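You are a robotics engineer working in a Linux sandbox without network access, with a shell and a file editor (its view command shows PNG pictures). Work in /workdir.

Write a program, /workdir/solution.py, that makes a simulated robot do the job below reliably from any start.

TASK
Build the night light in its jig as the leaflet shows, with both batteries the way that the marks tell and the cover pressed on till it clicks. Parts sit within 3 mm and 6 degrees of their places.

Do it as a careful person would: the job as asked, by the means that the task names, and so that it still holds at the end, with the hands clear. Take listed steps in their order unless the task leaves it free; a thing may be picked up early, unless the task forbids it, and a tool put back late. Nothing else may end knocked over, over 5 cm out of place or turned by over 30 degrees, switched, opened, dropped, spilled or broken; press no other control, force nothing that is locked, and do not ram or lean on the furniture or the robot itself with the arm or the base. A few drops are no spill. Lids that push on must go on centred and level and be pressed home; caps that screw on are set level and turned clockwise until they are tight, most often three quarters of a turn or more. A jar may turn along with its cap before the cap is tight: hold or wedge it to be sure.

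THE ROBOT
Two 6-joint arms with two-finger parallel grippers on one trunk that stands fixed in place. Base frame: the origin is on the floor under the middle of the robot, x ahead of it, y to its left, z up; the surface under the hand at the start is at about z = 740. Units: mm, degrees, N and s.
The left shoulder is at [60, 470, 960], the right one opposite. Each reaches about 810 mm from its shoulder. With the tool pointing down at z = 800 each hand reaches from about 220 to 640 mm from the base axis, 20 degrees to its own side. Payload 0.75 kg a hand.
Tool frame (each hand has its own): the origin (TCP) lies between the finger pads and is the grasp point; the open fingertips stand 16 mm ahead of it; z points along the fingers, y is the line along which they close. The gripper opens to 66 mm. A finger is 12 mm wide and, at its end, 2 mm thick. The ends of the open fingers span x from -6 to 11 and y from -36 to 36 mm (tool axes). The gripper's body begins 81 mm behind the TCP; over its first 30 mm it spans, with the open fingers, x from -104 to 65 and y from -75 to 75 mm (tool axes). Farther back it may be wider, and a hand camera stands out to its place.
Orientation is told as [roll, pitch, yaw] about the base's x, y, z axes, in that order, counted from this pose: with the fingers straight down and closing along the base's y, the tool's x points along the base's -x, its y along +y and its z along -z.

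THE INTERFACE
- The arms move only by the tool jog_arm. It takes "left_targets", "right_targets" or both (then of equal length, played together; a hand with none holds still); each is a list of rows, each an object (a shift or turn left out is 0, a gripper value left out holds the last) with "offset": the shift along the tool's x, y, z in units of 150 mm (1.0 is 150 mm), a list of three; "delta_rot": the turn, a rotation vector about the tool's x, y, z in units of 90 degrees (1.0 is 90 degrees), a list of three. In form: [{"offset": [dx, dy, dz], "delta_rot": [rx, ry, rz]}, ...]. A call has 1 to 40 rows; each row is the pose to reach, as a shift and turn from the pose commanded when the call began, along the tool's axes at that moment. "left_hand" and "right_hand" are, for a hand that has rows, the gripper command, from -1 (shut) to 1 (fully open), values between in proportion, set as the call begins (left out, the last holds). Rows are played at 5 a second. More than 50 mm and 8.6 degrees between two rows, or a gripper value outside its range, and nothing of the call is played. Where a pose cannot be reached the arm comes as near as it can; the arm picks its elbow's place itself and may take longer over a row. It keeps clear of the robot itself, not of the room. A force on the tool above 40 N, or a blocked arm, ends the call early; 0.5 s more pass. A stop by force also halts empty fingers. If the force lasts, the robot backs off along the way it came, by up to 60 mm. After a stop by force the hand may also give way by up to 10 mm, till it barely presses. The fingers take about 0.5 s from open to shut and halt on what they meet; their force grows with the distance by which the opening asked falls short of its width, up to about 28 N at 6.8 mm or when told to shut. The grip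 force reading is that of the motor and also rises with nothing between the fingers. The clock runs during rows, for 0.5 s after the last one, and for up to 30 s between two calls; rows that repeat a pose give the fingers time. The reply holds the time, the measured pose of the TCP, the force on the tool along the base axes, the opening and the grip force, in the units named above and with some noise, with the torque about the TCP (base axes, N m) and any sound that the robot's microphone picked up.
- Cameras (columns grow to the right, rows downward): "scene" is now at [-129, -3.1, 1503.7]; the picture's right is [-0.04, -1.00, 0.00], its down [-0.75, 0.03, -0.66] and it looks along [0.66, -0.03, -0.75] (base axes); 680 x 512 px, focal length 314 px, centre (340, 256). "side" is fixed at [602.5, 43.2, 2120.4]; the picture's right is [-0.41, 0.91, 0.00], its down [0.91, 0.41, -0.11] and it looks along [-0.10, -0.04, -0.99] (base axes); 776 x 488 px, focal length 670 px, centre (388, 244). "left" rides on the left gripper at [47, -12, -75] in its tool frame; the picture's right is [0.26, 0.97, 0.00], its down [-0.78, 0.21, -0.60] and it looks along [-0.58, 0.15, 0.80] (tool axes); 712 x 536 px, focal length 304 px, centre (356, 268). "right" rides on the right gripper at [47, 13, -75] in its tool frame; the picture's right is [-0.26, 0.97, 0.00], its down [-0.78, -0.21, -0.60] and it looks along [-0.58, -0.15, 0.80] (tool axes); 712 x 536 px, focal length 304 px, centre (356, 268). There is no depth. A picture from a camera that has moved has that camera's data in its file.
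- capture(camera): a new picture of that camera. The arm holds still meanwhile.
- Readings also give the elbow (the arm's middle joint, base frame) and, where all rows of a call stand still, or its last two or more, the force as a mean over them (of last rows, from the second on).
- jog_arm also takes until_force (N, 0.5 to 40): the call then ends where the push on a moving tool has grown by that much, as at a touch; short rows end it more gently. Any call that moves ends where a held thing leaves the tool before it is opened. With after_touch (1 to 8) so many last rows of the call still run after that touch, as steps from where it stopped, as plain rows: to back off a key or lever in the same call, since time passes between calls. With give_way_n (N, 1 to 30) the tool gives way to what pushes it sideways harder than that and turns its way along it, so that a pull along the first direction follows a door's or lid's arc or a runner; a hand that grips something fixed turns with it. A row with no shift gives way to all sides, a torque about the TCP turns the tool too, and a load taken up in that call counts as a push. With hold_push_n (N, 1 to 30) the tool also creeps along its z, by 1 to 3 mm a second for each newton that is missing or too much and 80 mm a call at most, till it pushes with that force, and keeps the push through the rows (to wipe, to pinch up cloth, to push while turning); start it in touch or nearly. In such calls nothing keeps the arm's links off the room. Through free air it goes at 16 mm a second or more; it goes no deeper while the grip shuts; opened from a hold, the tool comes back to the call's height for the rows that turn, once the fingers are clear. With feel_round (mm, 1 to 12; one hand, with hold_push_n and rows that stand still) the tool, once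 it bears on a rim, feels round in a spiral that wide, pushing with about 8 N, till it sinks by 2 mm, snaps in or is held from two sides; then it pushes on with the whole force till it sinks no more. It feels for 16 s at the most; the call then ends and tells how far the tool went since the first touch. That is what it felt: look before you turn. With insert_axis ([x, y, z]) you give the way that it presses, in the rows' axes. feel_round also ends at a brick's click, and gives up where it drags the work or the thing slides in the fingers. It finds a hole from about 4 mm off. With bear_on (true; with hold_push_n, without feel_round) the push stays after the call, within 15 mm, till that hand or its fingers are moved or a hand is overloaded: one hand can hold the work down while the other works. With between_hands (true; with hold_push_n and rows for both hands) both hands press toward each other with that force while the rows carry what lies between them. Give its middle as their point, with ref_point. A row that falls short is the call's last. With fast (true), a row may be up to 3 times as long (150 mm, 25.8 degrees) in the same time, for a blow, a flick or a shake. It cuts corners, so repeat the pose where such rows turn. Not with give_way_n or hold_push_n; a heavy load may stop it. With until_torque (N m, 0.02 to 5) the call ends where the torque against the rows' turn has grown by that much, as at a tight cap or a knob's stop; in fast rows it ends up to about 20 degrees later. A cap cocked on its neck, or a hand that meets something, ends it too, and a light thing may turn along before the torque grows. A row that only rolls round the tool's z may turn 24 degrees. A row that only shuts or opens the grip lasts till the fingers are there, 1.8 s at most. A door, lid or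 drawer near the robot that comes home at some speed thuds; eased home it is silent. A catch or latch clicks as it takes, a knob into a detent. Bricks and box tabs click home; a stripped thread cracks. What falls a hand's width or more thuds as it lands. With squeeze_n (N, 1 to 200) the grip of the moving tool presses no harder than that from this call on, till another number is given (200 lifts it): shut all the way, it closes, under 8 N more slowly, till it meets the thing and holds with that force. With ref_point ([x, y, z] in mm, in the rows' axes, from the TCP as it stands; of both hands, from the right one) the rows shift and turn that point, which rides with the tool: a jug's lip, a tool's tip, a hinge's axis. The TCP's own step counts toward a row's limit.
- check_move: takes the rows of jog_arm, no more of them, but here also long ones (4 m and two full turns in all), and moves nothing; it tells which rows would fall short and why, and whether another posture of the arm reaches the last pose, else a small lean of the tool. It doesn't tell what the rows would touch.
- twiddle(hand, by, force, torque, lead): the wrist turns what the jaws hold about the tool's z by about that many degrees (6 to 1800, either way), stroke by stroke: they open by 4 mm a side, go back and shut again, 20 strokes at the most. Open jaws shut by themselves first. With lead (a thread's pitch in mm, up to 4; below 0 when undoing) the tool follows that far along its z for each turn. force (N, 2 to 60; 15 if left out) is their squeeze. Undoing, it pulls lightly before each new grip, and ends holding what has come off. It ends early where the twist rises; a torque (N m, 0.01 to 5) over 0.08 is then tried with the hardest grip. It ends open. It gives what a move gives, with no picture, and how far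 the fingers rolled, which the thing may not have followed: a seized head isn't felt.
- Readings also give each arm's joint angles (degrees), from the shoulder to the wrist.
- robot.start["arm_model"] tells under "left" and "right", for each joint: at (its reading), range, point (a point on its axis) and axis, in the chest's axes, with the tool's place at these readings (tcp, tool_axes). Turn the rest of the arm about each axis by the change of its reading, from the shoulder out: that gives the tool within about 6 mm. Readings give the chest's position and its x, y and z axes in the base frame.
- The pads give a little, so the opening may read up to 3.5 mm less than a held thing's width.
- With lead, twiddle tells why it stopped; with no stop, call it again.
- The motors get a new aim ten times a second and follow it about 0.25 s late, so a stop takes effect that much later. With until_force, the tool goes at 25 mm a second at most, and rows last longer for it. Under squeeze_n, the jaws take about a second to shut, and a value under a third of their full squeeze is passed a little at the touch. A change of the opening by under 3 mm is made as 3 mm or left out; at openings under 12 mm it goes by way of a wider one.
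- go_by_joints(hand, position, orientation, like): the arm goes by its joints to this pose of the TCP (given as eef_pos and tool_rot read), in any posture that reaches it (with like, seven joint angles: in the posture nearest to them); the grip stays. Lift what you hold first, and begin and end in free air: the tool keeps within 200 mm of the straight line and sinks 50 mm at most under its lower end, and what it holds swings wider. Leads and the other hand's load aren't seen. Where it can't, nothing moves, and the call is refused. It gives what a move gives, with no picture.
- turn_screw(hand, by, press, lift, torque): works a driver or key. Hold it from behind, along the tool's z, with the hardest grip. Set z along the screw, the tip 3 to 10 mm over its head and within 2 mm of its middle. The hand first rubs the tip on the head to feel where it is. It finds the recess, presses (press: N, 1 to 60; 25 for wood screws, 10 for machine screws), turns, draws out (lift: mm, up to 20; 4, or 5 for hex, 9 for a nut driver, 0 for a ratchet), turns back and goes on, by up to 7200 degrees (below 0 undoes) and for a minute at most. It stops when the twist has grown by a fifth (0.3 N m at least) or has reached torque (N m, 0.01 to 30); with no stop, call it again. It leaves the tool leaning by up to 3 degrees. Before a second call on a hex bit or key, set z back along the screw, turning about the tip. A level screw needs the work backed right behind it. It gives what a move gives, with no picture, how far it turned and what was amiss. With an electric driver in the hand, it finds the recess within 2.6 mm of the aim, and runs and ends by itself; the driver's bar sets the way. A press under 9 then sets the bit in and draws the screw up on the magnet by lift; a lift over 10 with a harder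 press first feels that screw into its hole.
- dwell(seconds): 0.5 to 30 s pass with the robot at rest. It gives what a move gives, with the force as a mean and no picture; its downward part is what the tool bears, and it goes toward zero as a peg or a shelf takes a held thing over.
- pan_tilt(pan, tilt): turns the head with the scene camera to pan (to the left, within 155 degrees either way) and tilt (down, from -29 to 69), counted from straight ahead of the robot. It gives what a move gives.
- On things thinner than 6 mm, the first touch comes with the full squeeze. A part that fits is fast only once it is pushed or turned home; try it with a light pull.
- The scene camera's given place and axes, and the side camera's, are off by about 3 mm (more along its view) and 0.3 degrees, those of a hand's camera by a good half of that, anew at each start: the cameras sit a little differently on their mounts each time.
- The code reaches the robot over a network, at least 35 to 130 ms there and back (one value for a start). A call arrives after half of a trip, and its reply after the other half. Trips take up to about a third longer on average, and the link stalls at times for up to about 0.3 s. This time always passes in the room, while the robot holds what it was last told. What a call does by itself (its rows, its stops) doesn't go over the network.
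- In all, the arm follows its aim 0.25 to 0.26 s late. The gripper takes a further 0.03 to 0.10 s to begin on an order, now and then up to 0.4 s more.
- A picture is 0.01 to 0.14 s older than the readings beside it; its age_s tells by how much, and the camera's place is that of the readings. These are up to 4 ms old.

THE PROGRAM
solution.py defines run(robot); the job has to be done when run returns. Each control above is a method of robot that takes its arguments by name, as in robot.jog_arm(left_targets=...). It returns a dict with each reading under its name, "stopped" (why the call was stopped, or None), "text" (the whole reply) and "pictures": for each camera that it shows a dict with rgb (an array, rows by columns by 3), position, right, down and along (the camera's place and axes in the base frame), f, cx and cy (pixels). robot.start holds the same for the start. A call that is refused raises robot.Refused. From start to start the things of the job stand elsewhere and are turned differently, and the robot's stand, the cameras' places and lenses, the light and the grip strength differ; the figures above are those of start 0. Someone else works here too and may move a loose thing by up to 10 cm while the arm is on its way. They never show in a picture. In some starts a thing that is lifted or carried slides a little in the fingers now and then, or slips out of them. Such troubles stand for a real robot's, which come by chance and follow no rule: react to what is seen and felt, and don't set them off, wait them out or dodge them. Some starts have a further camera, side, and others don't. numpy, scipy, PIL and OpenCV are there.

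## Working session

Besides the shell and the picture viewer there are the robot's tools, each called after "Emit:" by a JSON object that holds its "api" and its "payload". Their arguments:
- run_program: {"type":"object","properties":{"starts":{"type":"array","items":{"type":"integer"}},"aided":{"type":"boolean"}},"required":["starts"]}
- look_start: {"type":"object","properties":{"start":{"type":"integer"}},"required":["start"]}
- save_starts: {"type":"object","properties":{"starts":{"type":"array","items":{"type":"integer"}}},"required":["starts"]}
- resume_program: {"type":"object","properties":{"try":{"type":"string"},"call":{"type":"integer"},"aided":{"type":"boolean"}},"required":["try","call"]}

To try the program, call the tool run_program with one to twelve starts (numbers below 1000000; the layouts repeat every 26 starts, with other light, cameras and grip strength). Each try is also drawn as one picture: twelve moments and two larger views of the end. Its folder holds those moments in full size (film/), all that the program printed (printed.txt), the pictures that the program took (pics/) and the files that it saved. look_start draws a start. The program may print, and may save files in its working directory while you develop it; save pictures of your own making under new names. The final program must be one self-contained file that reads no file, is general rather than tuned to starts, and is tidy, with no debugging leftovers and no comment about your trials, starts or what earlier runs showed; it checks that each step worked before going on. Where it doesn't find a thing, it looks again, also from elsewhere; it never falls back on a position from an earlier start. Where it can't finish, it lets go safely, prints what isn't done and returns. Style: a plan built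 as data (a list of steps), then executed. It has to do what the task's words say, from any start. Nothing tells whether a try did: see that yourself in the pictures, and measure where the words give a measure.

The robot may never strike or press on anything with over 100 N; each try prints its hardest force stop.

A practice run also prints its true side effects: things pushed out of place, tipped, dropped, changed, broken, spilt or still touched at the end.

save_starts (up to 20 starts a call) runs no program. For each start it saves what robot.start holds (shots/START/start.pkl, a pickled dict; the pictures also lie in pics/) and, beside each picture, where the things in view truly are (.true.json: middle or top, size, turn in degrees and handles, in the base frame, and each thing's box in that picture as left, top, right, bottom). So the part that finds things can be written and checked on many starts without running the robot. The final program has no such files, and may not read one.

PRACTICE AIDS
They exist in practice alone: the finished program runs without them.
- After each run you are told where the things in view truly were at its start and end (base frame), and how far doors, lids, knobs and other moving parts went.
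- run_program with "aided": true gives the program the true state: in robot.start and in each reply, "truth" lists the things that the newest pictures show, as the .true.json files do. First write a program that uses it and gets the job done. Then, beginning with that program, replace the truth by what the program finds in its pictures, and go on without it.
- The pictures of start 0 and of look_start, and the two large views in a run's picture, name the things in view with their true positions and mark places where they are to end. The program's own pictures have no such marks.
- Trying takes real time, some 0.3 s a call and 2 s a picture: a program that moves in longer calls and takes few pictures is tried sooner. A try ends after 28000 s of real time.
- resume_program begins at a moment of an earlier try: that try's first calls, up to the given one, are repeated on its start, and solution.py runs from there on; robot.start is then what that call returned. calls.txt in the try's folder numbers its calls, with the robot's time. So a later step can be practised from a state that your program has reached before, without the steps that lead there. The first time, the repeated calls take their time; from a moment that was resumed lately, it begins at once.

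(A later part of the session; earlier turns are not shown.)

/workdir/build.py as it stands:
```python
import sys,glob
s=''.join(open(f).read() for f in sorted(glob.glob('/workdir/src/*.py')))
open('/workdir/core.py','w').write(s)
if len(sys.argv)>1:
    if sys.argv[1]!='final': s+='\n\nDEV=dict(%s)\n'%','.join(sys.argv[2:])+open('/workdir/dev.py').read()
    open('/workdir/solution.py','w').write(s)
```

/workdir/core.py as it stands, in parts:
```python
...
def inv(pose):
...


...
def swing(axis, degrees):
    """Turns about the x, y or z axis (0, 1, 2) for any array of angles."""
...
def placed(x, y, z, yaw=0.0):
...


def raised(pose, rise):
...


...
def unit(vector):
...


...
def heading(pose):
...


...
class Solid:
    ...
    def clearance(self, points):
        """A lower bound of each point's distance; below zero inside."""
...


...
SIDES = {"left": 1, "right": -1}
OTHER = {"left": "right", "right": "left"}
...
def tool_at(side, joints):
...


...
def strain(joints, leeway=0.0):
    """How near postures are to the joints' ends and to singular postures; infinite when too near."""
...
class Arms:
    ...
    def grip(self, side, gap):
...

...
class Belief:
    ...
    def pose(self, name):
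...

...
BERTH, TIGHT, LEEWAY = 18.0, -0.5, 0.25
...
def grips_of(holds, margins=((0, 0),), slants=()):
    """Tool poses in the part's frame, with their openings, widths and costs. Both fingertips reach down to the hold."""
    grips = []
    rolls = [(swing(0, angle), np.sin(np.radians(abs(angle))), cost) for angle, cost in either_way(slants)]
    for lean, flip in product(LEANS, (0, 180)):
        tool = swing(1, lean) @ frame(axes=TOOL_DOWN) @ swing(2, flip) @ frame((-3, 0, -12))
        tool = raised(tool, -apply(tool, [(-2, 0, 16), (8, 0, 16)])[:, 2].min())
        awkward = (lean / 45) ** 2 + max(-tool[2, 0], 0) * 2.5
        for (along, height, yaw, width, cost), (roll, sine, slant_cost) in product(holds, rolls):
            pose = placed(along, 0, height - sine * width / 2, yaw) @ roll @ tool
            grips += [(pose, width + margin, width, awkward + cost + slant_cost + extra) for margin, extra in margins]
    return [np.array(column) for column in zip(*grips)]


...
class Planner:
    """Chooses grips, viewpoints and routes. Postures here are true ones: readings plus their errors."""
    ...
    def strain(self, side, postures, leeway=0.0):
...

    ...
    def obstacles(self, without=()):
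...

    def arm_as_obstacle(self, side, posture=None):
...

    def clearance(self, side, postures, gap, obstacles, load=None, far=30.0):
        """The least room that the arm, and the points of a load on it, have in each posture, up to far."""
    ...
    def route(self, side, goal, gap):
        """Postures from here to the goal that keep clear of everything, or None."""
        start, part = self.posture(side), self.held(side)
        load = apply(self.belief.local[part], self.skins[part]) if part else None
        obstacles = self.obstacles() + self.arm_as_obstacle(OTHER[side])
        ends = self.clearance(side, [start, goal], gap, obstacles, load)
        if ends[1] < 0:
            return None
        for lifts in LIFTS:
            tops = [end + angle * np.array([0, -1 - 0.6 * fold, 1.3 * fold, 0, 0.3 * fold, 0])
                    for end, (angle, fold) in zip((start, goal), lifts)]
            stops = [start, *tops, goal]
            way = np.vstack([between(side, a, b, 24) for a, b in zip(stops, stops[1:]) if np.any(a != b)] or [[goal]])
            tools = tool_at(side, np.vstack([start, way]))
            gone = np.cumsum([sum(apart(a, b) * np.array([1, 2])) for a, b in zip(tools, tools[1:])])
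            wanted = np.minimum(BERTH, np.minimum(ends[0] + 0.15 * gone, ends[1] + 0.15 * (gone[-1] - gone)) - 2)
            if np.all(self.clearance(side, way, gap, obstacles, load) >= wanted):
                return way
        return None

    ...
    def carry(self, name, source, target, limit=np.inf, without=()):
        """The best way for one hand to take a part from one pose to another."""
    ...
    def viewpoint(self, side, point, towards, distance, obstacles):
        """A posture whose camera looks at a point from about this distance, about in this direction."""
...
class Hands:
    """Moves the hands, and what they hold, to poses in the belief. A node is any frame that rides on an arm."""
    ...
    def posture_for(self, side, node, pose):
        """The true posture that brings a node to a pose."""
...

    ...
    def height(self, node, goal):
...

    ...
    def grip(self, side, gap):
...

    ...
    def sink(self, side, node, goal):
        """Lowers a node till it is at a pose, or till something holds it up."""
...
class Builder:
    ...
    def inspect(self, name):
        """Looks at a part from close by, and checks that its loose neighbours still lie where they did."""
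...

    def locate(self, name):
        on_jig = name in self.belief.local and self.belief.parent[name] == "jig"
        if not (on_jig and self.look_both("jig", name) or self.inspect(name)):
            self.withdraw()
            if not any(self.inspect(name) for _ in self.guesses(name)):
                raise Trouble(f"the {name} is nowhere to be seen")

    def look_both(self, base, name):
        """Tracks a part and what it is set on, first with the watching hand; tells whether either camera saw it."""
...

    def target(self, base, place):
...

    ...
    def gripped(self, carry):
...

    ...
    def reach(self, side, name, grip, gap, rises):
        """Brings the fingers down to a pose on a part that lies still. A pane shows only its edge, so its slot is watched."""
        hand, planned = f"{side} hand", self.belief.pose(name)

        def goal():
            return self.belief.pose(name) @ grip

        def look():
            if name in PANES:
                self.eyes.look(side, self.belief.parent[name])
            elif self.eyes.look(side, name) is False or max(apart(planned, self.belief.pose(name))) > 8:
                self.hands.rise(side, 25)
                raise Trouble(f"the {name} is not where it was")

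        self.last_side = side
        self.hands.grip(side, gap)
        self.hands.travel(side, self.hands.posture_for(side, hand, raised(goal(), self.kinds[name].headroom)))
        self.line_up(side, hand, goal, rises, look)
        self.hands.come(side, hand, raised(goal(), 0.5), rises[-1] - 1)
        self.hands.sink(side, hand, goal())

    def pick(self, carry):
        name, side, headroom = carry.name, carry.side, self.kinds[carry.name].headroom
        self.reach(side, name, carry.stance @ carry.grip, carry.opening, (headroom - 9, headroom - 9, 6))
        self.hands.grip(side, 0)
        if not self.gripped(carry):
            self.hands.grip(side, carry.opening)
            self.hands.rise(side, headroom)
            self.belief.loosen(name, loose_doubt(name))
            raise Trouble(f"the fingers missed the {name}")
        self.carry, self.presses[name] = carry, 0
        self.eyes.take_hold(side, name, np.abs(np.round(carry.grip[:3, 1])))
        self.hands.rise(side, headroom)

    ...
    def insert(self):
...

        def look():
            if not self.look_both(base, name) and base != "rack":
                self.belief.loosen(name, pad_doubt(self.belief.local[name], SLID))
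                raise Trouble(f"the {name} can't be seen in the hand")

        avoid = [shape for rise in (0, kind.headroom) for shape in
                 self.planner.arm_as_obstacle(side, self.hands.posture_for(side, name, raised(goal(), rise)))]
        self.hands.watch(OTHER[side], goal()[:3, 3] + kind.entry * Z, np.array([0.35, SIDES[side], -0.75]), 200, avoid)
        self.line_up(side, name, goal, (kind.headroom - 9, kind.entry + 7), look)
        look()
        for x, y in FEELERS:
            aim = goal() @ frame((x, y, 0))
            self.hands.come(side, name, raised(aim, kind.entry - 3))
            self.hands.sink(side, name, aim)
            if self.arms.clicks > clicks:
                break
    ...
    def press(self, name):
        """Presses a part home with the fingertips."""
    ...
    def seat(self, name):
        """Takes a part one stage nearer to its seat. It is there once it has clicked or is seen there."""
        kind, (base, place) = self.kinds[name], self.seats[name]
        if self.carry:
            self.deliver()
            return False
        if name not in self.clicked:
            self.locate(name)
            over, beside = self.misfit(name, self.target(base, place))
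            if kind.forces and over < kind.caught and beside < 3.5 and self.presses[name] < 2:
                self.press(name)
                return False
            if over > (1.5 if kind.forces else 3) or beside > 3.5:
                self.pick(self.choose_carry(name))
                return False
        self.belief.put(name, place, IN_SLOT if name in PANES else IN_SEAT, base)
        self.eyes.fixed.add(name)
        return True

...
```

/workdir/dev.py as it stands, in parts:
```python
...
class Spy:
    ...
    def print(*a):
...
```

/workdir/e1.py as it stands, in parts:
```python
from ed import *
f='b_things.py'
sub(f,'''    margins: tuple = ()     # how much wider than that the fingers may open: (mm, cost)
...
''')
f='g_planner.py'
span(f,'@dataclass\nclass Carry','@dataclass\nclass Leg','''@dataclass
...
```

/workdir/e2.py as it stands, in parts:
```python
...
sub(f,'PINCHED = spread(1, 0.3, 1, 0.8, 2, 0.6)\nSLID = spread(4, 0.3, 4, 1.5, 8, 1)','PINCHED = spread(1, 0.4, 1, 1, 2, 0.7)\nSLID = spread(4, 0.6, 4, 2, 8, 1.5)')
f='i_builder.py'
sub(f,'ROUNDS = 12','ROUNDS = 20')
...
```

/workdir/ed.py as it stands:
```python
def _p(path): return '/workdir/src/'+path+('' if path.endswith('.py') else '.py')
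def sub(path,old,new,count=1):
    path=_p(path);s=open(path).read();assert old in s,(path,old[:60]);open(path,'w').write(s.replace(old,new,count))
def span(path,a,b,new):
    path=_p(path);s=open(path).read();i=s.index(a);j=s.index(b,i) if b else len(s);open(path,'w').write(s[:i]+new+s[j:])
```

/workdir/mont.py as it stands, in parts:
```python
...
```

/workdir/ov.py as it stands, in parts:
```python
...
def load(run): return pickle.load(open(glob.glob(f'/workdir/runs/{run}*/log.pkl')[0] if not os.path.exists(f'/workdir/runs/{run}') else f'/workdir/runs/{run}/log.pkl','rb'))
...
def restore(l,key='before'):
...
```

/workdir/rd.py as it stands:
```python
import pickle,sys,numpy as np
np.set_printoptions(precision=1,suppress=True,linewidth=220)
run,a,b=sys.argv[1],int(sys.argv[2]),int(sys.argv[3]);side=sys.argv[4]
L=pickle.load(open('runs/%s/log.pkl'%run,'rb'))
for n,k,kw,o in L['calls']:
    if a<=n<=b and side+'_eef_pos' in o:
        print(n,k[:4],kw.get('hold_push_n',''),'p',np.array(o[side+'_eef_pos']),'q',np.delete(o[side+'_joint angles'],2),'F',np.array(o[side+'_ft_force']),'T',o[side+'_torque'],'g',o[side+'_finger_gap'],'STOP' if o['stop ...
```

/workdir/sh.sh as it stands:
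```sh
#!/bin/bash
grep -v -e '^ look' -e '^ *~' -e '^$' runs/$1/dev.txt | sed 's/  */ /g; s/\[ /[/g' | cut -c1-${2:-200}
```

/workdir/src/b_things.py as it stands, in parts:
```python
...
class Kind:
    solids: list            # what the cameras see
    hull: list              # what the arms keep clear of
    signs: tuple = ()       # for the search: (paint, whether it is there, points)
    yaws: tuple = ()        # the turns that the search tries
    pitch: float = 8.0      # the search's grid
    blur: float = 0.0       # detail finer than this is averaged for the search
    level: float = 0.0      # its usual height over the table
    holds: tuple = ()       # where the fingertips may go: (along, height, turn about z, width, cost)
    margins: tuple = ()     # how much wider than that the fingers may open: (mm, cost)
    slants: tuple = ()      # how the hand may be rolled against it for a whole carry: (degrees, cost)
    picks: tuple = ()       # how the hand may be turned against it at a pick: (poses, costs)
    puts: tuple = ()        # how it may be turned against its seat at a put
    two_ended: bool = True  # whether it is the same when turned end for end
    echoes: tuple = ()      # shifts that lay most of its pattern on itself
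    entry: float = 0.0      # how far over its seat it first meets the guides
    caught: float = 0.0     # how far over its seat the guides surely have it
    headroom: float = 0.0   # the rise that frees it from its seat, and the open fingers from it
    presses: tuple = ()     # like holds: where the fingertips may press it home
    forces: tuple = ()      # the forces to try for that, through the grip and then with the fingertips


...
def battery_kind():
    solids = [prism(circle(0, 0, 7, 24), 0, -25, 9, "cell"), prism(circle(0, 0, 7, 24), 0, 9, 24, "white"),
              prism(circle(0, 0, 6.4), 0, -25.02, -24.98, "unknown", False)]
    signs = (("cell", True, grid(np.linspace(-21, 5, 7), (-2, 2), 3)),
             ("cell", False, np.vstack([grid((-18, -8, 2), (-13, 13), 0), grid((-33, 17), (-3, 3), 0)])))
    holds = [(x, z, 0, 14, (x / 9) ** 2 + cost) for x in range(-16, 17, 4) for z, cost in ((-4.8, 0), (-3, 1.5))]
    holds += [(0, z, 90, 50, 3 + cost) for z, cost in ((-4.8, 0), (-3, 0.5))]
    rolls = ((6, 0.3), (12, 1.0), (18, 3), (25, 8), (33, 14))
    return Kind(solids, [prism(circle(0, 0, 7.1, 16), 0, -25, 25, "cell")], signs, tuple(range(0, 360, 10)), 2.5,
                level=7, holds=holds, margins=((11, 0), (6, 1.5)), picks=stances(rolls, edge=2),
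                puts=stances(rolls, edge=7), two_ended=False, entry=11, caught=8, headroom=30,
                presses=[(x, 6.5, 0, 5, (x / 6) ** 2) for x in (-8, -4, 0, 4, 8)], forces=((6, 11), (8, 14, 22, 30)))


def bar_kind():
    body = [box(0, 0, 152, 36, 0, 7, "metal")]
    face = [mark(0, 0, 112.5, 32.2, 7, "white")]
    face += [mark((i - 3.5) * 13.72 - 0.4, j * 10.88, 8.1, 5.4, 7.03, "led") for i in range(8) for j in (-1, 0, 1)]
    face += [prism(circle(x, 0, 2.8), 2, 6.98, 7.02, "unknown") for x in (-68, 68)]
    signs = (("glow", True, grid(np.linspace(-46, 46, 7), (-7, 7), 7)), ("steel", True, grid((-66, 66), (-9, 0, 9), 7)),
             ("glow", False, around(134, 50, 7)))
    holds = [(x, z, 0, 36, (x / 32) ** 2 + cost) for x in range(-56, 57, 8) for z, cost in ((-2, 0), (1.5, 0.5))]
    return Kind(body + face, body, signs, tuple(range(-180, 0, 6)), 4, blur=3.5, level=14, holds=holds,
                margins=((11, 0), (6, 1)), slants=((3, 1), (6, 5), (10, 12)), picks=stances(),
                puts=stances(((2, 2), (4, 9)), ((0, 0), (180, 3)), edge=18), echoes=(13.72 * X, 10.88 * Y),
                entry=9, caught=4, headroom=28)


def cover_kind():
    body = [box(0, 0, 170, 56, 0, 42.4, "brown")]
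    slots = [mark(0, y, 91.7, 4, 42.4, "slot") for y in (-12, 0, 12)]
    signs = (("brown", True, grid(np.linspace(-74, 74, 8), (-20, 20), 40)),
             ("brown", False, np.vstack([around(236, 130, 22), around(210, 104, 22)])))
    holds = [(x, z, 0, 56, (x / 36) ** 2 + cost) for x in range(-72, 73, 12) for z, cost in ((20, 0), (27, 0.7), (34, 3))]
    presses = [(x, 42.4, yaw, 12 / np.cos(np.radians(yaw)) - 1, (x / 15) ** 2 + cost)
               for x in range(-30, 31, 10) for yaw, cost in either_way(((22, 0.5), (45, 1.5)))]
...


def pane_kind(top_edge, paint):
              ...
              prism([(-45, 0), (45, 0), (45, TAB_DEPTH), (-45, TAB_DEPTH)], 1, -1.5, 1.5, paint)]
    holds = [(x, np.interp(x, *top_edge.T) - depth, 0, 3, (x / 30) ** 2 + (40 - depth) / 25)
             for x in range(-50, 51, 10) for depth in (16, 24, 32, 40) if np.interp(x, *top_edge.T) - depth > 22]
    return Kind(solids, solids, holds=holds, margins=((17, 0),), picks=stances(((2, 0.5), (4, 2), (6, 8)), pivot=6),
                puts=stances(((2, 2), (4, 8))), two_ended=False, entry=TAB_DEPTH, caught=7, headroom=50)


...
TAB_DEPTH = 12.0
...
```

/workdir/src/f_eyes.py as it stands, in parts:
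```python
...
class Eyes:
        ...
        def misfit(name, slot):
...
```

```bash
cd /workdir && ./sh.sh 022_start40 200 | sed -n '/== 10/,$p' | grep -v "jig\|cover T"; python rd.py 022_start40 302 312 right; ./sh.sh 022_start58 200 | sed -n '/== 10/,$p'| grep -v "jig\|cover T"; ./sh.sh 022_start35 200 | sed -n '/== 10/,$p'| grep -v "jig\|cover T"
```

```text
== 10 seat sun pane #294
 - locate #294
 plan sun pane right w3/20 cost 22.4 along 47 z 72 lean -42 cam up roll 6 (0 s)
 - pick #296
 gap 1.8 F 33.1 off plan [0.5 0. -1.1 0. -0.1 0. ]
 !#307 jog_arm stops so far: 1, the hardest at 40 N stopped in row 10 (right hand): the force on the tool passed its limit at 40 N (the readings are from after the stop); the commanded pose is now the
 TROUBLE #307 the right arm was stopped: stopped in row 10 (right hand): the force on the tool passed its limit at 40 N (the readings are from after the stop); the commanded pose is now the measured o
 - insert #308
 ?105 sun pane False 0.47 of 77 s1.8 / 0.49 of 78 s0.7 moved [0. 0. 0. 0. 0. 0.] vs truth [-0.1 13. 1.5] 2.2
 ?106 sun pane True 0.66 of 79 s0.7 / 0.90 of 79 s1.5 moved [3.5 -1.1 -0.8 -1.2 0.4 -1. ] vs truth [0.7 8.5 0.2] 1.1
 ?107 sun pane False 0.47 of 87 s0.4 / 0.63 of 68 s0.1 moved [0. 0. 0. 0. 0. 0.] vs truth [0.7 9.1 0.2] 1.9
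 peck [0.4 2.1 2. 0.4 0.5 0.1]
 ?109 cover False 0.48 of 213 s1.8 / 0.53 of 223 s0.7 moved [0. 0. 0. 0. 0. 0.] vs truth [-0.6 12.4 0.6] 1.2
 ?109 sun pane True 0.41 of 120 s0.4 / 0.88 of 91 s2.9 moved [2.3 2.7 5. 1. 0.4 1.7] vs truth [2.1 6. 5.7] 3.0
 ?110 sun pane False 0.51 of 91 s1.8 / 0.94 of 60 s1.3 moved [0. 0. 0. 0. 0. 0.] vs truth [2.2 5.3 6.4] 2.8
 misfit 110 over 8.6 beside 6.7 [3.2 4.8 7.6 1.5 1.1 1.6] vs truth [2.2 5.3 6.4] 2.8
 peck [3.4 6.3 7. 0.8 0.7 -0.5]
 ?111 cover False 0.40 of 232 s1.9 / 0.45 of 229 s0.9 moved [0. 0. 0. 0. 0. 0.] vs truth [-0.6 12.4 0.6] 1.2
 ?111 sun pane True 0.66 of 62 s1.7 / 0.69 of 75 s1.5 moved [15.4 -0.1 -1.3 -0. -7.3 0.6] vs truth [2.6 -0.1 4.1] 1.9
 ?112 sun pane True 0.36 of 69 s1.2 / 0.83 of 61 s1.9 moved [1.5 -3.6 1.1 -1.9 3.6 0.4] vs truth [1.3 -6.7 6.5] 2.2
 misfit 112 over 9.2 beside 21.3 [21.1 2.5 6.7 -1.1 -2.9 0.1] vs truth [1.3 -6.7 6.5] 2.2
 peck [13.5 8.9 12.8 -0.2 0.1 -0.9]
 ?113 cover False 0.33 of 213 s2.3 / 0.40 of 240 s0.8 moved [0. 0. 0. 0. 0. 0.] vs truth [-1.6 12.4 0.6] 1.2
 ?113 sun pane True 0.59 of 73 s1.8 / 0.67 of 67 s1.2 moved [12.1 -0.5 -3.3 -0.4 -10.1 -0.4] vs truth [3.4 -5.8 5.4] -0.3
 ?114 sun pane True 0.31 of 73 s3.2 / 0.80 of 62 s4.5 moved [-16.7 -6.9 15.2 -2.6 17.7 2.2] vs truth [-0.3 -7.6 17.9] 1.6
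 misfit 114 over 28.0 beside 6.6 [6.2 1.9 21.7 -3.2 7.9 0.4] vs truth [-0.3 -7.6 17.9] 1.6
 peck [5. 8.3 27.7 0.1 1.3 -1.3]
 ?115 cover False 0.11 of 185 s0.2 / 0.36 of 248 s1.0 moved [0. 0. 0. 0. 0. 0.] vs truth [-1.6 12.4 -0.4] 1.2
 ?115 sun pane False 0.38 of 81 s1.8 / 0.48 of 82 s1.5 moved [0. 0. 0. 0. 0. 0.] vs truth [0.4 -4.6 19.7] -1.1
 misfit 116 over 25.7 beside 13.9 [7. 10.2 25.2 0.9 0.1 -3.2] vs truth [0.9 -5. 17.3] -3.0
 peck [7.8 7.1 23.2 -0.3 0.3 -1.1]
 ?117 cover False 0.08 of 187 s0.2 / 0.34 of 255 s1.0 moved [0. 0. 0. 0. 0. 0.] vs truth [-1.6 12.4 -0.4] 1.2
 ?117 sun pane False 0.40 of 80 s1.5 / 0.46 of 77 s1.4 moved [0. 0. 0. 0. 0. 0.] vs truth [-0.3 -4.1 16.2] -0.9
 misfit 118 over 22.9 beside 11.2 [9.8 5.2 22.3 -0.5 0.4 -1.1] vs truth [-1.3 -6.4 15.3] -0.9
 peck [9.1 6.3 21.7 -0.1 -0.2 -0.8]
 ?119 cover False 0.07 of 188 s0.1 / 0.33 of 252 s1.2 moved [0. 0. 0. 0. 0. 0.] vs truth [-2.6 12.4 -0.4] 1.2
 ?119 sun pane False 0.37 of 83 s3.0 / 0.48 of 78 s1.6 moved [0. 0. 0. 0. 0. 0.] vs truth [-1.6 -5.7 14.6] -0.6
 misfit 120 over 22.3 beside 14.0 [12.7 5.5 21.2 -0.7 -1.1 -1.3] vs truth [-1.7 -7.4 14.2] -1.2
 peck [11.7 10. 22.1 0.1 -0. -1.3]
 ?121 cover False 0.04 of 185 s0.1 / 0.30 of 307 s1.8 moved [0. 0. 0. 0. 0. 0.] vs truth [-3.6 11.4 -3.4] 1.2
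 ?121 sun pane False 0.36 of 81 s2.6 / 0.51 of 78 s1.6 moved [0. 0. 0. 0. 0. 0.] vs truth [-1.2 -5.8 14.1] -1.1
 ?122 sun pane True 0.59 of 73 s1.8 / 0.85 of 86 s3.5 moved [10.1 -2.1 -18.4 -2.1 -16.6 0.4] vs truth [3.3 2.4 -8.1] -1.2
 misfit 122 over 15.1 beside 26.3 [20.4 13.2 2.3 -1.3 -16. -1.1] vs truth [3.3 2.4 -8.1] -1.2
 TROUBLE #356 the right arm can't get there from where it stands
 misfit 122 over 15.1 beside 26.3 [20.4 13.1 2.8 0.7 -15.9 -1.4] vs truth [3.3 2.4 -8.1] -1.2
 - insert #357
 ?123 cover False 0.49 of 171 s2.2 / 0.42 of 203 s0.3 moved [0. 0. 0. 0. 0. 0.] vs truth [-0.6 12.4 0.6] 1.2
 ?123 sun pane True 0.68 of 61 s4.2 / 0.65 of 63 s2.6 moved [-11.5 9.4 4.3 4.9 7.6 -2.5] vs truth [1.1 9.3 -3.2] 1.7
 ?128 sun pane True 0.66 of 71 s0.4 / 0.80 of 73 s0.7 moved [3.2 -0.3 -1.7 -0.2 -0.5 -0.1] vs truth [-0.5 7.6 -2.6] 0.8
 peck [-1.9 0.9 9.4 0.3 0.8 -0. ]
 ?130 sun pane True 0.58 of 71 s0.4 / 0.60 of 69 s0.5 moved [-0.3 -0.1 0. -0.1 0.2 0.1] vs truth [-0.7 9.7 -3.3] 0.5
 misfit 130 over 9.0 beside 3.3 [-3.3 -0.2 8. -0.1 1.3 0.4] vs truth [-0.7 9.7 -3.3] 0.5
 peck [1.3 -1.3 -1.5 -0.4 -0.4 0. ]
 ?132 sun pane True 0.45 of 63 s0.4 / 0.80 of 91 s1.5 moved [0.7 0.6 4.2 0.5 3. -0.3] vs truth [-0.3 4.9 0.5] 0.4
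 misfit 132 over 3.6 beside 3.4 [3.2 0.4 1.8 0.9 2.3 -0.7] vs truth [-0.3 4.9 0.5] 0.4
 - release #377
 - locate #379
 misfit 133 over 0.6 beside 3.4 [-3. 1.2 -0.4 -3.5 1.4 -0.5] vs truth [0.2 14.2 0.1] 0.6
== 11 withdraw #382
The night light is built.
calls 384 pictures 134 real 1276 cpu 59 MB 249
302 jog_  p [ 652.2 -350.7  857. ] q [ 0.1 62.2 33.4 36.6 85.3 80. ] F [2.4 0.1 2.8] T [-0.08, 0.13, 0.0] g 19.9  
304 jog_  p [ 650.2 -351.4  822.8] q [-0.1 64.5 35.7 37.3 82.4 77.1] F [3.7 1.1 3.1] T [-0.1, 0.15, 0.01] g 19.9  
305 jog_  p [ 649.9 -351.2  815.3] q [-0.1 64.9 36.4 37.5 81.4 76.4] F [-3.2 -0.1  2.8] T [-0.08, 0.12, 0.01] g 19.9  
306 jog_  p [ 651.5 -351.3  814.8] q [-0.1 65.  36.2 37.6 81.1 76.1] F [-4.8  0.2  3.9] T [0.07, 0.06, 0.02] g 1.8  
307 jog_  p [ 650.2 -344.3  828.2] q [ 0.9 65.2 32.7 36.  84.2 80. ] F [-14.   -0.1  -0.2] T [-0.07, -0.25, 0.0] g 2.1 STOP 
308 go_b  p [ 651.4 -344.8  829.2] q [ 0.9 65.3 32.3 35.8 84.3 80. ] F [-14.3   0.5  -0.8] T [0.08, -0.32, -0.03] g 2.1  
309 jog_  p [ 593.1 -104.4  895.7] q [ 24.9  61.   28.2  33.4  77.3 105.4] F [-12.8  -5.9  -1. ] T [-0.04, 0.03, 0.12] g 1.8  
310 jog_  p [ 593.2 -104.4  895.8] q [ 24.9  61.   28.2  33.4  77.3 105.4] F [-11.8  -6.1  -1.3] T [-0.07, -0.01, 0.15] g 1.8  
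== 10 seat sun pane #273
 - locate #273
 plan sun pane right w3/20 cost 16.2 along 47 z 97 lean -54 cam up roll 4 (0 s)
 - pick #275
 gap 2.0 F 32.9 off plan [0.1 0. 0.5 0. -0.1 0. ]
 - insert #286
 peck [-0. 2.9 9.6 0.1 0.6 -0.2]
 misfit 104 over 9.5 beside 0.8 [0.4 0.5 9.1 -0.6 0.5 0.5] vs truth [1.9 -1.9 -1.4] -0.4
 peck [-0.9 1.1 10.9 -0. 0.2 -0.3]
 misfit 106 over 11.5 beside 3.1 [-2. 2. 10.7 0.5 1. -0.8] vs truth [1.1 -2. -0.8] 0.3
 peck [1.9 -0. 0. -0.1 -0.4 -0.2]
 misfit 108 over -0.1 beside 0.9 [0.9 -0.2 -0.2 0.1 0.1 -0.3] vs truth [1.7 -1.8 -1.8] -0.3
 - release #313
 - locate #315
 misfit 109 over -0.1 beside 1.0 [0.1 -0.6 -0.7 4. -0.8 -0.5] vs truth [1. 1.1 -0.4] -0.5
== 11 withdraw #318
The night light is built.
calls 320 pictures 110 real 981 cpu 27 MB 225
== 10 seat sun pane #263
 - locate #263
 plan sun pane right w3/20 cost 1.8 along 17 z 96 lean -48 cam up roll 0 (0 s)
 - pick #265
 gap 1.8 F 31.1 off plan [0.4 -0. -0.5 -0. 0. -0. ]
 - insert #276
 ?97 sun pane False 0.52 of 97 s1.2 / 0.56 of 114 s1.9 moved [0. 0. 0. 0. 0. 0.] vs truth [-2.7 3.8 1. ] -0.5
 ?98 sun pane True 0.62 of 132 s1.5 / 0.95 of 164 s2.3 moved [-4.2 -1.3 1.9 -0.1 2.1 -1.2] vs truth [-3.4 6.5 2.7] -2.5
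 ?99 sun pane False 0.54 of 99 s2.7 / 0.59 of 148 s5.7 moved [0. 0. 0. 0. 0. 0.] vs truth [-3.5 6.4 3.6] -2.5
 ?101 sun pane True 0.51 of 95 s3.3 / 0.79 of 91 s2.4 moved [0. 0.8 -5.7 0.2 -0.7 1.8] vs truth [-3.8 7.7 -2.1] -1.1
 peck [-2.4 3.5 10.4 0.2 0.9 -0.3]
 ?103 sun pane True 0.48 of 99 s0.7 / 0.66 of 92 s1.0 moved [0.2 0.3 -1.5 0.2 -0.8 1. ] vs truth [-3.3 8.7 -4.1] 0.1
 misfit 103 over 10.8 beside 6.5 [-5. 3.7 9.5 0.2 1.7 0.5] vs truth [-3.3 8.7 -4.1] 0.1
 peck [-2. 1.5 10. 0.3 0.5 -0.1]
 misfit 105 over 10.9 beside 2.6 [-1. 2. 10.3 0.3 0.7 -0.5] vs truth [-2.2 7.8 -3.3] 0.0
 peck [-1.8 0.2 4.3 -0. 0.5 -0.2]
 ?107 sun pane True 0.66 of 90 s1.0 / 0.74 of 108 s0.8 moved [7.9 0.3 0.8 0.1 -3.8 0.3] vs truth [-2.5 4.6 -2.8] -0.4
 misfit 107 over 7.3 beside 5.8 [5.7 -0.3 4.9 -0.5 -3. -0. ] vs truth [-2.5 4.6 -2.8] -0.4
 peck [-1.2 -1.6 6.7 -0.3 0.1 0.3]
 ?108 cover False 0.48 of 154 s1.4 / 0.65 of 123 s1.1 moved [0. 0. 0. 0. 0. 0.] vs truth [-1. 3.6 1.2] 0.6
 ?109 sun pane True 0.68 of 95 s0.5 / 0.81 of 96 s0.4 moved [0.1 0.1 0.6 0. -0.1 -0.1] vs truth [-1.6 4.4 -0.8] 0.3
 misfit 109 over 9.0 beside 2.6 [-2.6 -0.1 7.8 -0.2 1.6 0.8] vs truth [-1.6 4.4 -0.8] 0.3
 peck [1.3 -0.1 6.5 -0.1 -0.1 0. ]
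 misfit 111 over 7.4 beside 2.5 [2.5 -0.1 7.1 0.1 -0.4 -0.1] vs truth [-1.1 3.7 -0.5] 0.4
 peck [-1.2 0.3 7. 0.2 0.1 -0.1]
 ?112 cover False 0.40 of 156 s1.2 / 0.64 of 101 s0.4 moved [0. 0. 0. 0. 0. 0.] vs truth [-1. 3.6 1.2] 0.6
 ?113 sun pane True 0.66 of 95 s0.6 / 0.69 of 93 s0.4 moved [0.7 0. -0.1 -0.1 -0.4 -0. ] vs truth [-1.1 4.4 -0.7] 0.6
 misfit 113 over 6.9 beside 0.6 [-0.6 -0.2 6.9 -0. 0. 0. ] vs truth [-1.1 4.4 -0.7] 0.6
 - release #321
 - locate #323
 misfit 114 over 10.4 beside 2.8 [2.6 -0.1 6.2 1. -5.4 -0.3] vs truth [-1.2 4.5 0.3] 0.2
 plan sun pane left w3/20 cost 1.6 along -17 z 96 lean 48 cam up roll 0 (0 s)
 - pick #326
 gap 1.8 F 31.5 off plan [-0.6 0. -0. 0. -0. -0. ]
 - insert #338
 ?118 sun pane False 0.55 of 61 s0.7 / 0.53 of 61 s0.7 moved [0. 0. 0. 0. 0. 0.] vs truth [-2. 5. 0.2] 0.5
 ?120 sun pane True 0.59 of 65 s0.9 / 0.60 of 66 s0.4 moved [0.7 0.6 0.2 -0.2 -0.7 0.1] vs truth [-1.8 3.8 1.1] 0.7
 peck [1. 0.3 -0. 0.2 -0.5 0.3]
 ?124 sun pane True 0.70 of 72 s0.4 / 0.70 of 72 s0.2 moved [-0.2 -0.5 0.1 -0.2 0.1 -0.1] vs truth [-1.3 4.8 1.6] 0.7
 misfit 125 over 0.7 beside 0.4 [0.4 0. 0.3 -0.2 -0.5 0.1] vs truth [-1. 5.3 1.8] 0.6
 - release #354
 - locate #356
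 misfit 126 over -0.1 beside 0.4 [0.3 -0.1 -0.7 -0.3 0.8 0.1] vs truth [-1.1 2.8 0.7] 0.6
== 11 withdraw #359
The night light is built.
calls 361 pictures 127 real 1107 cpu 36 MB 227
```

```bash
cd /workdir && python ov.py 022_start35 96 97 98 99 100 101 022_start40 104 105 106 107 108 109 cols=4 scale=1.3 at=sun z=50 size=490x490
```

```text
(no output)
```

View /workdir/v/m.png

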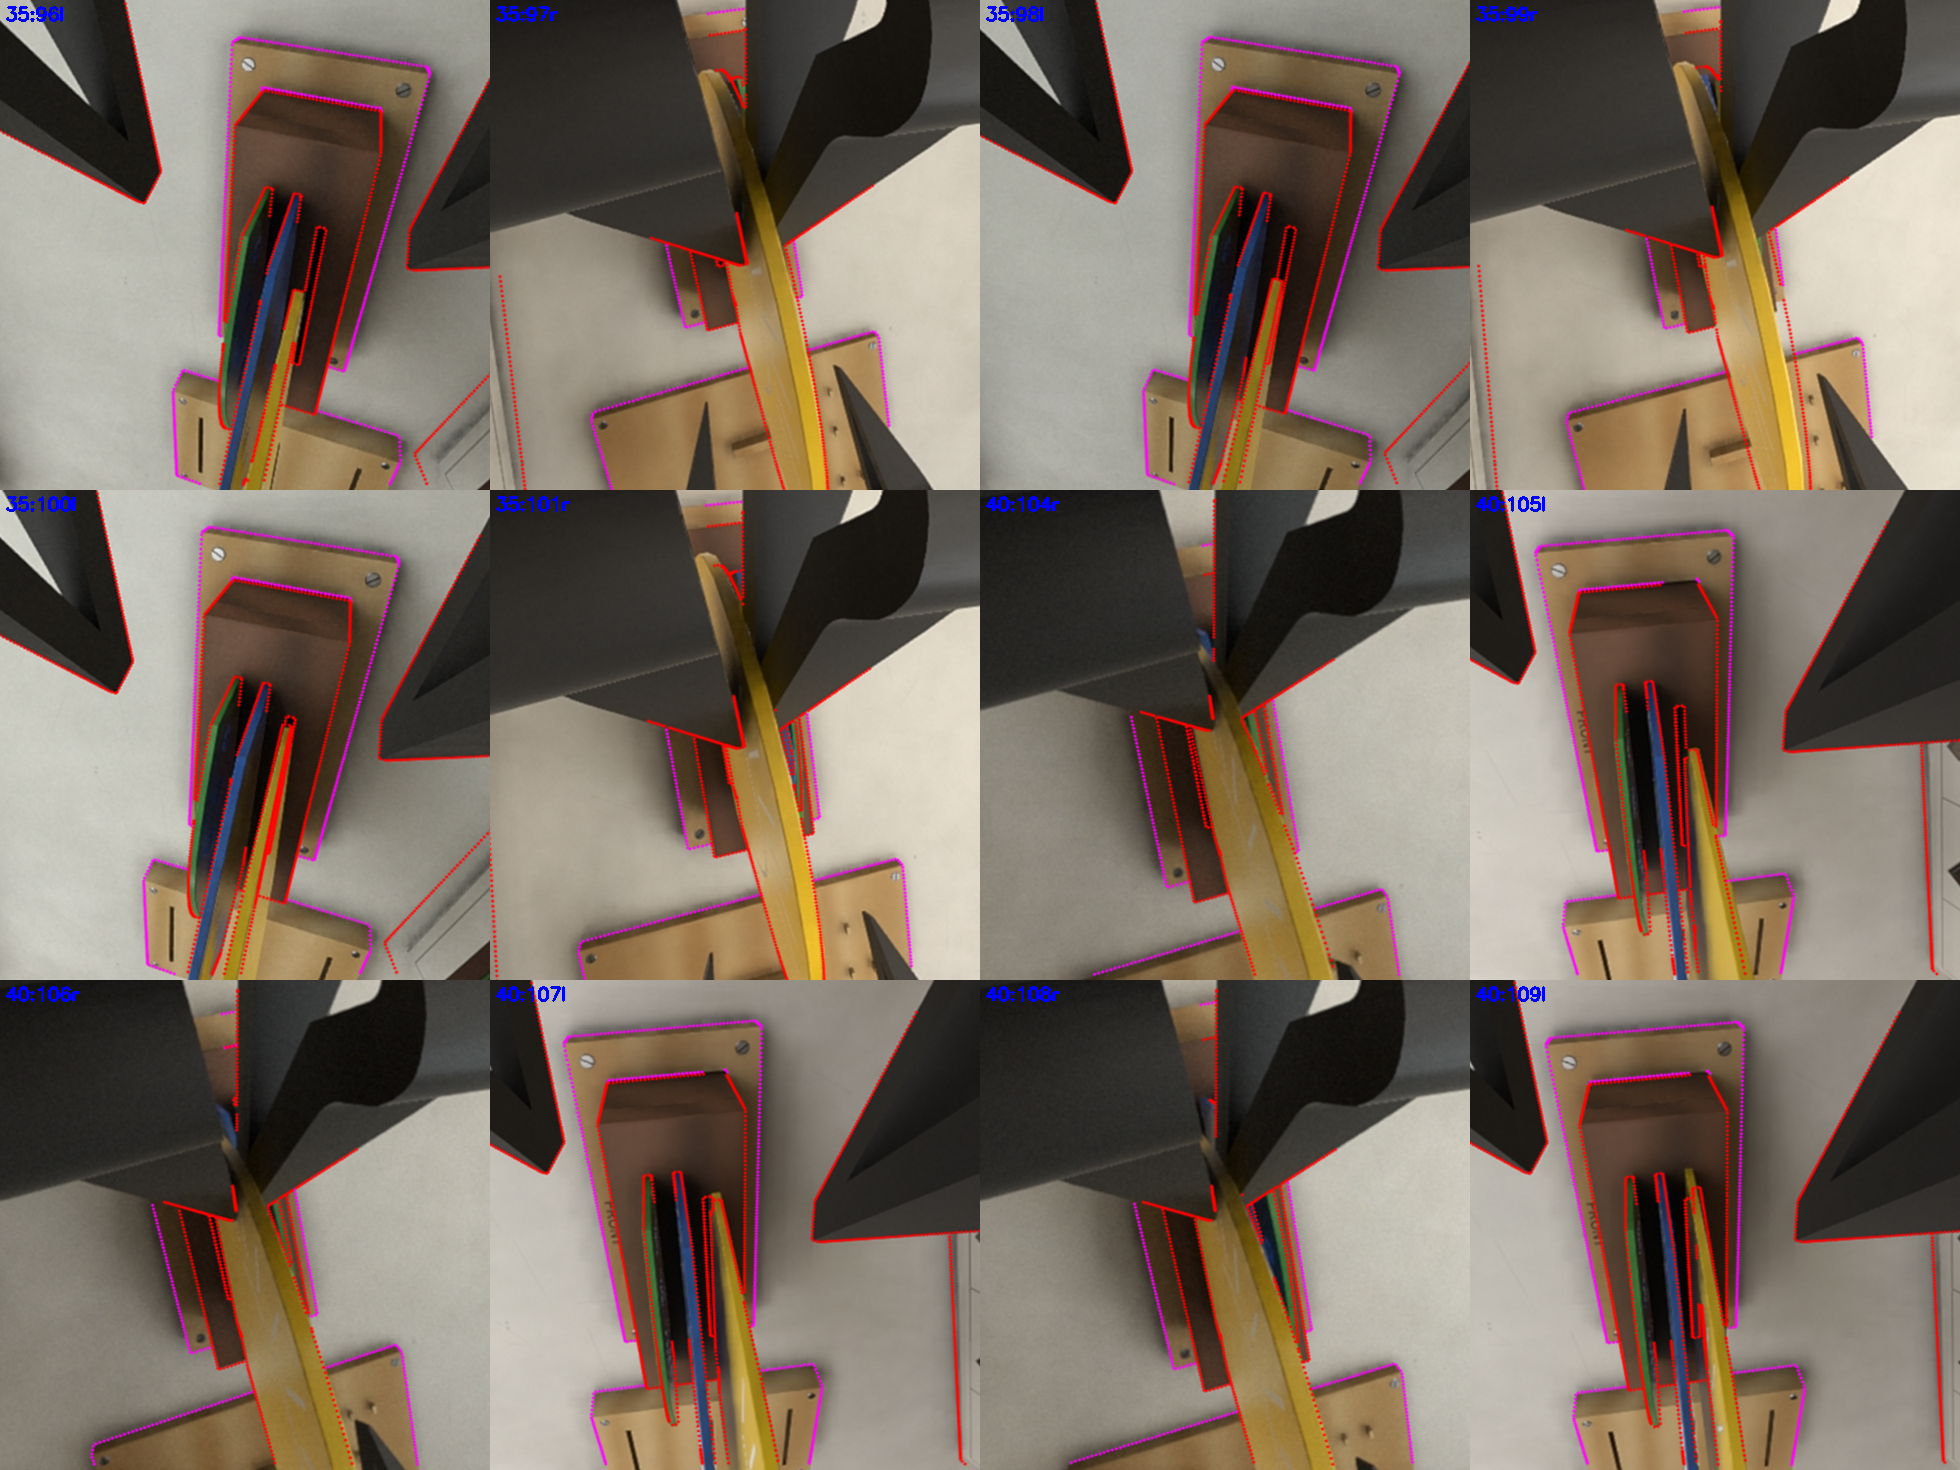

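```bash
cd /workdir && cat > t_v.py <<'E'
from ov import *
import core,re,sys
if not os.path.exists('tv.pkl'):
    D=[]
    for r in sorted(glob.glob('runs/022*/log.pkl')):
        L=pickle.load(open(r,'rb'))['looks'];seen=set()
        for i,l in enumerate(L):
            c=l['before']['extra']['carry']
            if c and c['base'] and c['name'] not in seen and l['side']!=c['side']:
                seen.add(c['name']);D.append((r[14:16],i,l))
    pickle.dump(D,open('tv.pkl','wb'))
D=pickle.load(open('tv.pkl','rb'))
def ang(d,s): return np.round([np.degrees(np.arctan2(d[0],s*d[1])),np.degrees(np.arcsin(-d[2]))])
for r,i,l in D:
    c=l['before']['extra']['carry']
    if sys.argv[1] not in c['name']: continue
    e,v,p=restore(l);pl=Planner(e);h=Hands(pl);b=e.belief;side=c['side'];w=l['side'];k=e.kinds[c['name']]
    goal=b.pose(c['base'])@c['place'];pt=goal[:3,3]+k.entry*Z
    d=pt-b.pose(w+' camera')[:3,3];out=f"{r} {i} {c['name'][:6]} {w} was {ang(unit(d),SIDES[side])} {np.linalg.norm(d):.0f}"
    avoid=[s for rise in (0,k.headroom) for s in pl.arm_as_obstacle(side,h.posture_for(side,c['name'],raised(goal if abs(heading(inv(goal)@b.pose(c['name'])))<90 else goal@swing(2,180),rise)))]
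    for t in eval(sys.argv[2]):
        q=pl.viewpoint(w,pt,np.array(t)*[1,SIDES[side],1],200,pl.obstacles()+avoid)
        d=pt-(tool_at(w,q)@b.local[w+' camera'])[:3,3];out+=f" | {ang(unit(np.array(t)),1)}->{ang(unit(d),SIDES[side])} {np.linalg.norm(d):.0f} s{pl.strain(w,q):.1f}"
    print(out)
E
python t_v.py sun "[(0.7,1,-0.7),(1,1,-0.8)]"; python t_v.py cover "[(0.35,1,-0.75)]"
```

```text
31 101 sun pa left was [23. 44.] 242 | [35. 30.]->[41. 38.] 200 s0.6 | [45. 29.]->[44. 33.] 200 s0.7
33 108 sun pa left was [19. 38.] 242 | [35. 30.]->[19. 38.] 240 s0.0 | [45. 29.]->[44. 33.] 200 s0.6
35 96 sun pa left was [-0. 41.] 202 | [35. 30.]->[44. 45.] 200 s0.0 | [45. 29.]->[44. 45.] 200 s0.0
37 121 sun pa left was [ 0. 41.] 201 | [35. 30.]->[44. 45.] 200 s0.0 | [45. 29.]->[44. 45.] 200 s0.0
40 103 sun pa left was [ 7. 41.] 202 | [35. 30.]->[44. 45.] 200 s0.2 | [45. 29.]->[44. 45.] 200 s0.2
41 104 sun pa left was [30. 27.] 202 | [35. 30.]->[30. 27.] 200 s0.9 | [45. 29.]->[30. 27.] 200 s0.9
43 120 sun pa left was [21. 42.] 240 | [35. 30.]->[41. 38.] 200 s0.4 | [45. 29.]->[44. 33.] 200 s0.5
44 98 sun pa left was [20. 37.] 240 | [35. 30.]->[44. 45.] 200 s0.0 | [45. 29.]->[44. 45.] 200 s0.0
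45 111 sun pa left was [23. 43.] 242 | [35. 30.]->[41. 38.] 200 s0.8 | [45. 29.]->[44. 33.] 200 s0.9
46 96 sun pa left was [19. 38.] 241 | [35. 30.]->[19. 38.] 240 s0.0 | [45. 29.]->[44. 33.] 200 s0.7
58 97 sun pa left was [19. 37.] 241 | [35. 30.]->[44. 45.] 200 s0.0 | [45. 29.]->[44. 45.] 200 s0.0
60 148 sun pa left was [19. 38.] 240 | [35. 30.]->[19. 38.] 240 s0.2 | [45. 29.]->[41. 30.] 200 s1.8
31 59 cover left was [24. 43.] 242 | [19. 35.]->[23. 44.] 240 s0.0
33 70 cover left was [23. 44.] 242 | [19. 35.]->[23. 44.] 240 s0.0
35 56 cover right was [22. 44.] 241 | [19. 35.]->[23. 44.] 240 s0.0
37 83 cover right was [24. 44.] 242 | [19. 35.]->[23. 44.] 240 s0.0
40 61 cover left was [21. 43.] 242 | [19. 35.]->[20. 43.] 240 s0.0
41 66 cover left was [24. 43.] 241 | [19. 35.]->[23. 44.] 240 s0.0
43 66 cover left was [21. 43.] 241 | [19. 35.]->[20. 43.] 240 s0.0
44 58 cover right was [23. 43.] 241 | [19. 35.]->[23. 44.] 240 s0.1
45 73 cover left was [24. 44.] 242 | [19. 35.]->[23. 44.] 240 s0.0
46 56 cover left was [24. 43.] 242 | [19. 35.]->[23. 44.] 240 s0.0
58 51 cover right was [24. 44.] 242 | [19. 35.]->[23. 44.] 240 s0.0
60 80 cover left was [24. 44.] 242 | [19. 35.]->[23. 44.] 240 s0.0
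```

```bash
cd /workdir && python - <<'E'
from ed import *
sub('b_things','''(along, height, turn about z, width, cost)''','''(x, y, z, turn about z, width, cost)''')
sub('b_things','''    entry: float = 0.0 ''','''    sight: tuple = (0.35, 1, -0.75)  # the way from the right in which the other hand watches it go into its seat
    entry: float = 0.0 ''')
sub('b_things','''holds = [(x, z, 0, 14, (x''','''holds = [(x, 0, z, 0, 14, (x''')
sub('b_things','''    holds += [(0, z, 90, 50, 3 + cost) for z, cost in ((-4.8, 0), (-3, 0.5))]''','''    holds += [(0, y, z, 90, 50, 3 + abs(y) / 4 + cost) for y in (-3, 0, 3) for z, cost in ((-4.8, 0), (-3, 0.5))]''')
sub('b_things','''presses=[(x, 6.5, 0, 5,''','''presses=[(x, 0, 6.5, 0, 5,''')
sub('b_things','''holds = [(x, z, 0, 36,''','''holds = [(x, 0, z, 0, 36,''')
sub('b_things','''holds = [(x, z, 0, 56,''','''holds = [(x, 0, z, 0, 56,''')
sub('b_things','''presses = [(x, 42.4, yaw,''','''presses = [(x, 0, 42.4, yaw,''')
sub('b_things','''holds = [(x, np.interp''','''holds = [(x, 0, np.interp''')
sub('b_things','''two_ended=False, entry=TAB_DEPTH, caught=7, headroom=50)''','''two_ended=False, sight=(1, 1, -0.8),
                entry=TAB_DEPTH, caught=7, headroom=50)''')
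sub('g_planner','''for (along, height, yaw, width, cost), (roll''','''for (x, y, z, yaw, width, cost), (roll''')
sub('g_planner','''placed(along, 0, height - sine''','''placed(x, y, z - sine''')
sub('g_planner','''        obstacles = self.obstacles() + self.arm_as_obstacle(OTHER[side])
        ends = self.clearance(side, [start, goal], gap, obstacles, load)
        if ends[1] < 0:
''','''        other_arm = self.arm_as_obstacle(OTHER[side])
        obstacles = self.obstacles() + other_arm
        ends = self.clearance(side, [start, goal], gap, obstacles, load)
        if ends[1] < 0 or self.clearance(side, goal, gap, other_arm, load)[0] < BERTH:
''')
sub('i_builder','''kind.entry * Z, np.array([0.35, SIDES[side], -0.75]), 200, avoid)''','''kind.entry * Z, kind.sight * np.array([1, SIDES[side], 1]), 200, avoid)''')
sub('i_builder','''        """Brings the fingers down to a pose on a part that lies still. A pane shows only its edge, so its slot is watched."""''','''        """Brings the fingers down to a pose on a part that lies still, and gives how far over it they stay.

        A pane shows only its edge from there, so its slot is watched.
        """''')
sub('i_builder','''        self.hands.sink(side, hand, goal())

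    def pick''','''        self.hands.sink(side, hand, goal())
        return self.hands.height(hand, goal())

    def pick''')
sub('i_builder','''        self.reach(side, name, carry.stance @ carry.grip, carry.opening, (headroom - 9, headroom - 9, 6))
        self.hands.grip(side, 0)
        if not self.gripped(carry):
            self.hands.grip(side, carry.opening)
''','''        if self.reach(side, name, carry.stance @ carry.grip, carry.opening, (headroom - 9, headroom - 9, 6)) < 2.5:
            self.hands.grip(side, 0)
        if not self.gripped(carry):
            self.hands.grip(side, carry.opening)
''')
E
grep -n "gripped" src/*.py; grep -n "along" dev.py t_plan.py | head
```

```text
src/i_builder.py:48:        if self.carry and not self.gripped(self.carry):
src/i_builder.py:160:    def gripped(self, carry):
src/i_builder.py:199:        if not self.gripped(carry):
dev.py:68:    return '%s %s w%.0f/%.0f cost %.1f along %.0f z %.0f lean %.0f cam %s roll %.0f %s'%(c.name,c.side,c.width,c.opening,c.cost,tip[0],tip[2],np.degrees(np.arctan2(g[0,2]+g[1,2],-g[2,2])),'up' if g[2,0]>=0 else 'down',np.degrees(np.arcsin(c.stance[2,1]))+np.degrees(np.arcsin(abs(g[2,1]))),'' if c.base else 'REST %s %.0f'%(c.place[:2,3],heading(c.place)))
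```

```bash
cd /workdir && grep -h "off plan" runs/0*/dev.txt | sed 's/.*off plan//' | tr -d '[]' | awk '{print $3}' | sort -n | tail -8 | tr '\n' ' '; python - <<'E'
from ed import *
sub('i_builder','''        if self.reach(side, name, carry.stance @ carry.grip, carry.opening, (headroom - 9, headroom - 9, 6)) < 2.5:
            self.hands.grip(side, 0)
        if not self.gripped(carry):
''','''        arrived = self.reach(side, name, carry.stance @ carry.grip, carry.opening, (headroom - 9, headroom - 9, 6)) < 3.2
        if arrived:
            self.hands.grip(side, 0)
        if not (arrived and self.gripped(carry)):
''')
sub('i_builder','''    def locate(self, name):
        on_jig = name in self.belief.local and self.belief.parent[name] == "jig"
        if not (on_jig and self.look_both("jig", name) or self.inspect(name)):
''','''    def on_seat(self, name):
        over, beside = self.misfit(name, self.target(*self.seats[name]))
        return over < self.kinds[name].caught and beside < self.kinds[name].astray

    def locate(self, name):
        """Finds a part. If it was set on its seat and both hands don't see it there, a closer look decides."""
        base = self.seats[name][0]
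        set_down = name in self.belief.local and self.belief.parent[name] == base
        if not (set_down and self.look_both(base, name) and self.on_seat(name) or self.inspect(name)):
''')
sub('i_builder','''            over, beside = self.misfit(name, self.target(base, place))
            if kind.forces and over < kind.caught and beside < 3.5 and self.presses[name] < 2:
                self.press(name)
                return False
            if over > (1.5 if kind.forces else 3) or beside > 3.5:
''','''            if kind.forces and self.on_seat(name) and self.presses[name] < 2:
                self.press(name)
                return False
            if not self.on_seat(name) or self.misfit(name, self.target(base, place))[0] > (1.5 if kind.forces else 3):
''')
sub('b_things','''    headroom: float = 0.0 ''','''    astray: float = 3.5     # how far beside its seat they surely don't
    headroom: float = 0.0 ''')
sub('b_things','''caught=7, headroom=50''','''caught=7, astray=6, headroom=50''')
E
python build.py dev; grep -n "look" runs/022_start35/dev.txt | sed -n '90,98p'; grep -n "look" runs/022_start40/dev.txt | sed -n '98,104p'
```

```text
0.8 0.9 1. 1.1 1.5 1.9 2.1 4.3 328: look 89 (#257) left
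330: look 90 (#258) right
336: look 91 (#263) right
342: look 92 (#265) right
347: look 93 (#268) right
350: look 94 (#270) right
352: look 95 (#272) right
358: look 96 (#279) left
360: look 97 (#280) right
359: look 97 (#289) right
365: look 98 (#294) right
371: look 99 (#296) right
376: look 100 (#299) right
378: look 101 (#301) right
380: look 102 (#303) right
388: look 103 (#311) left
```

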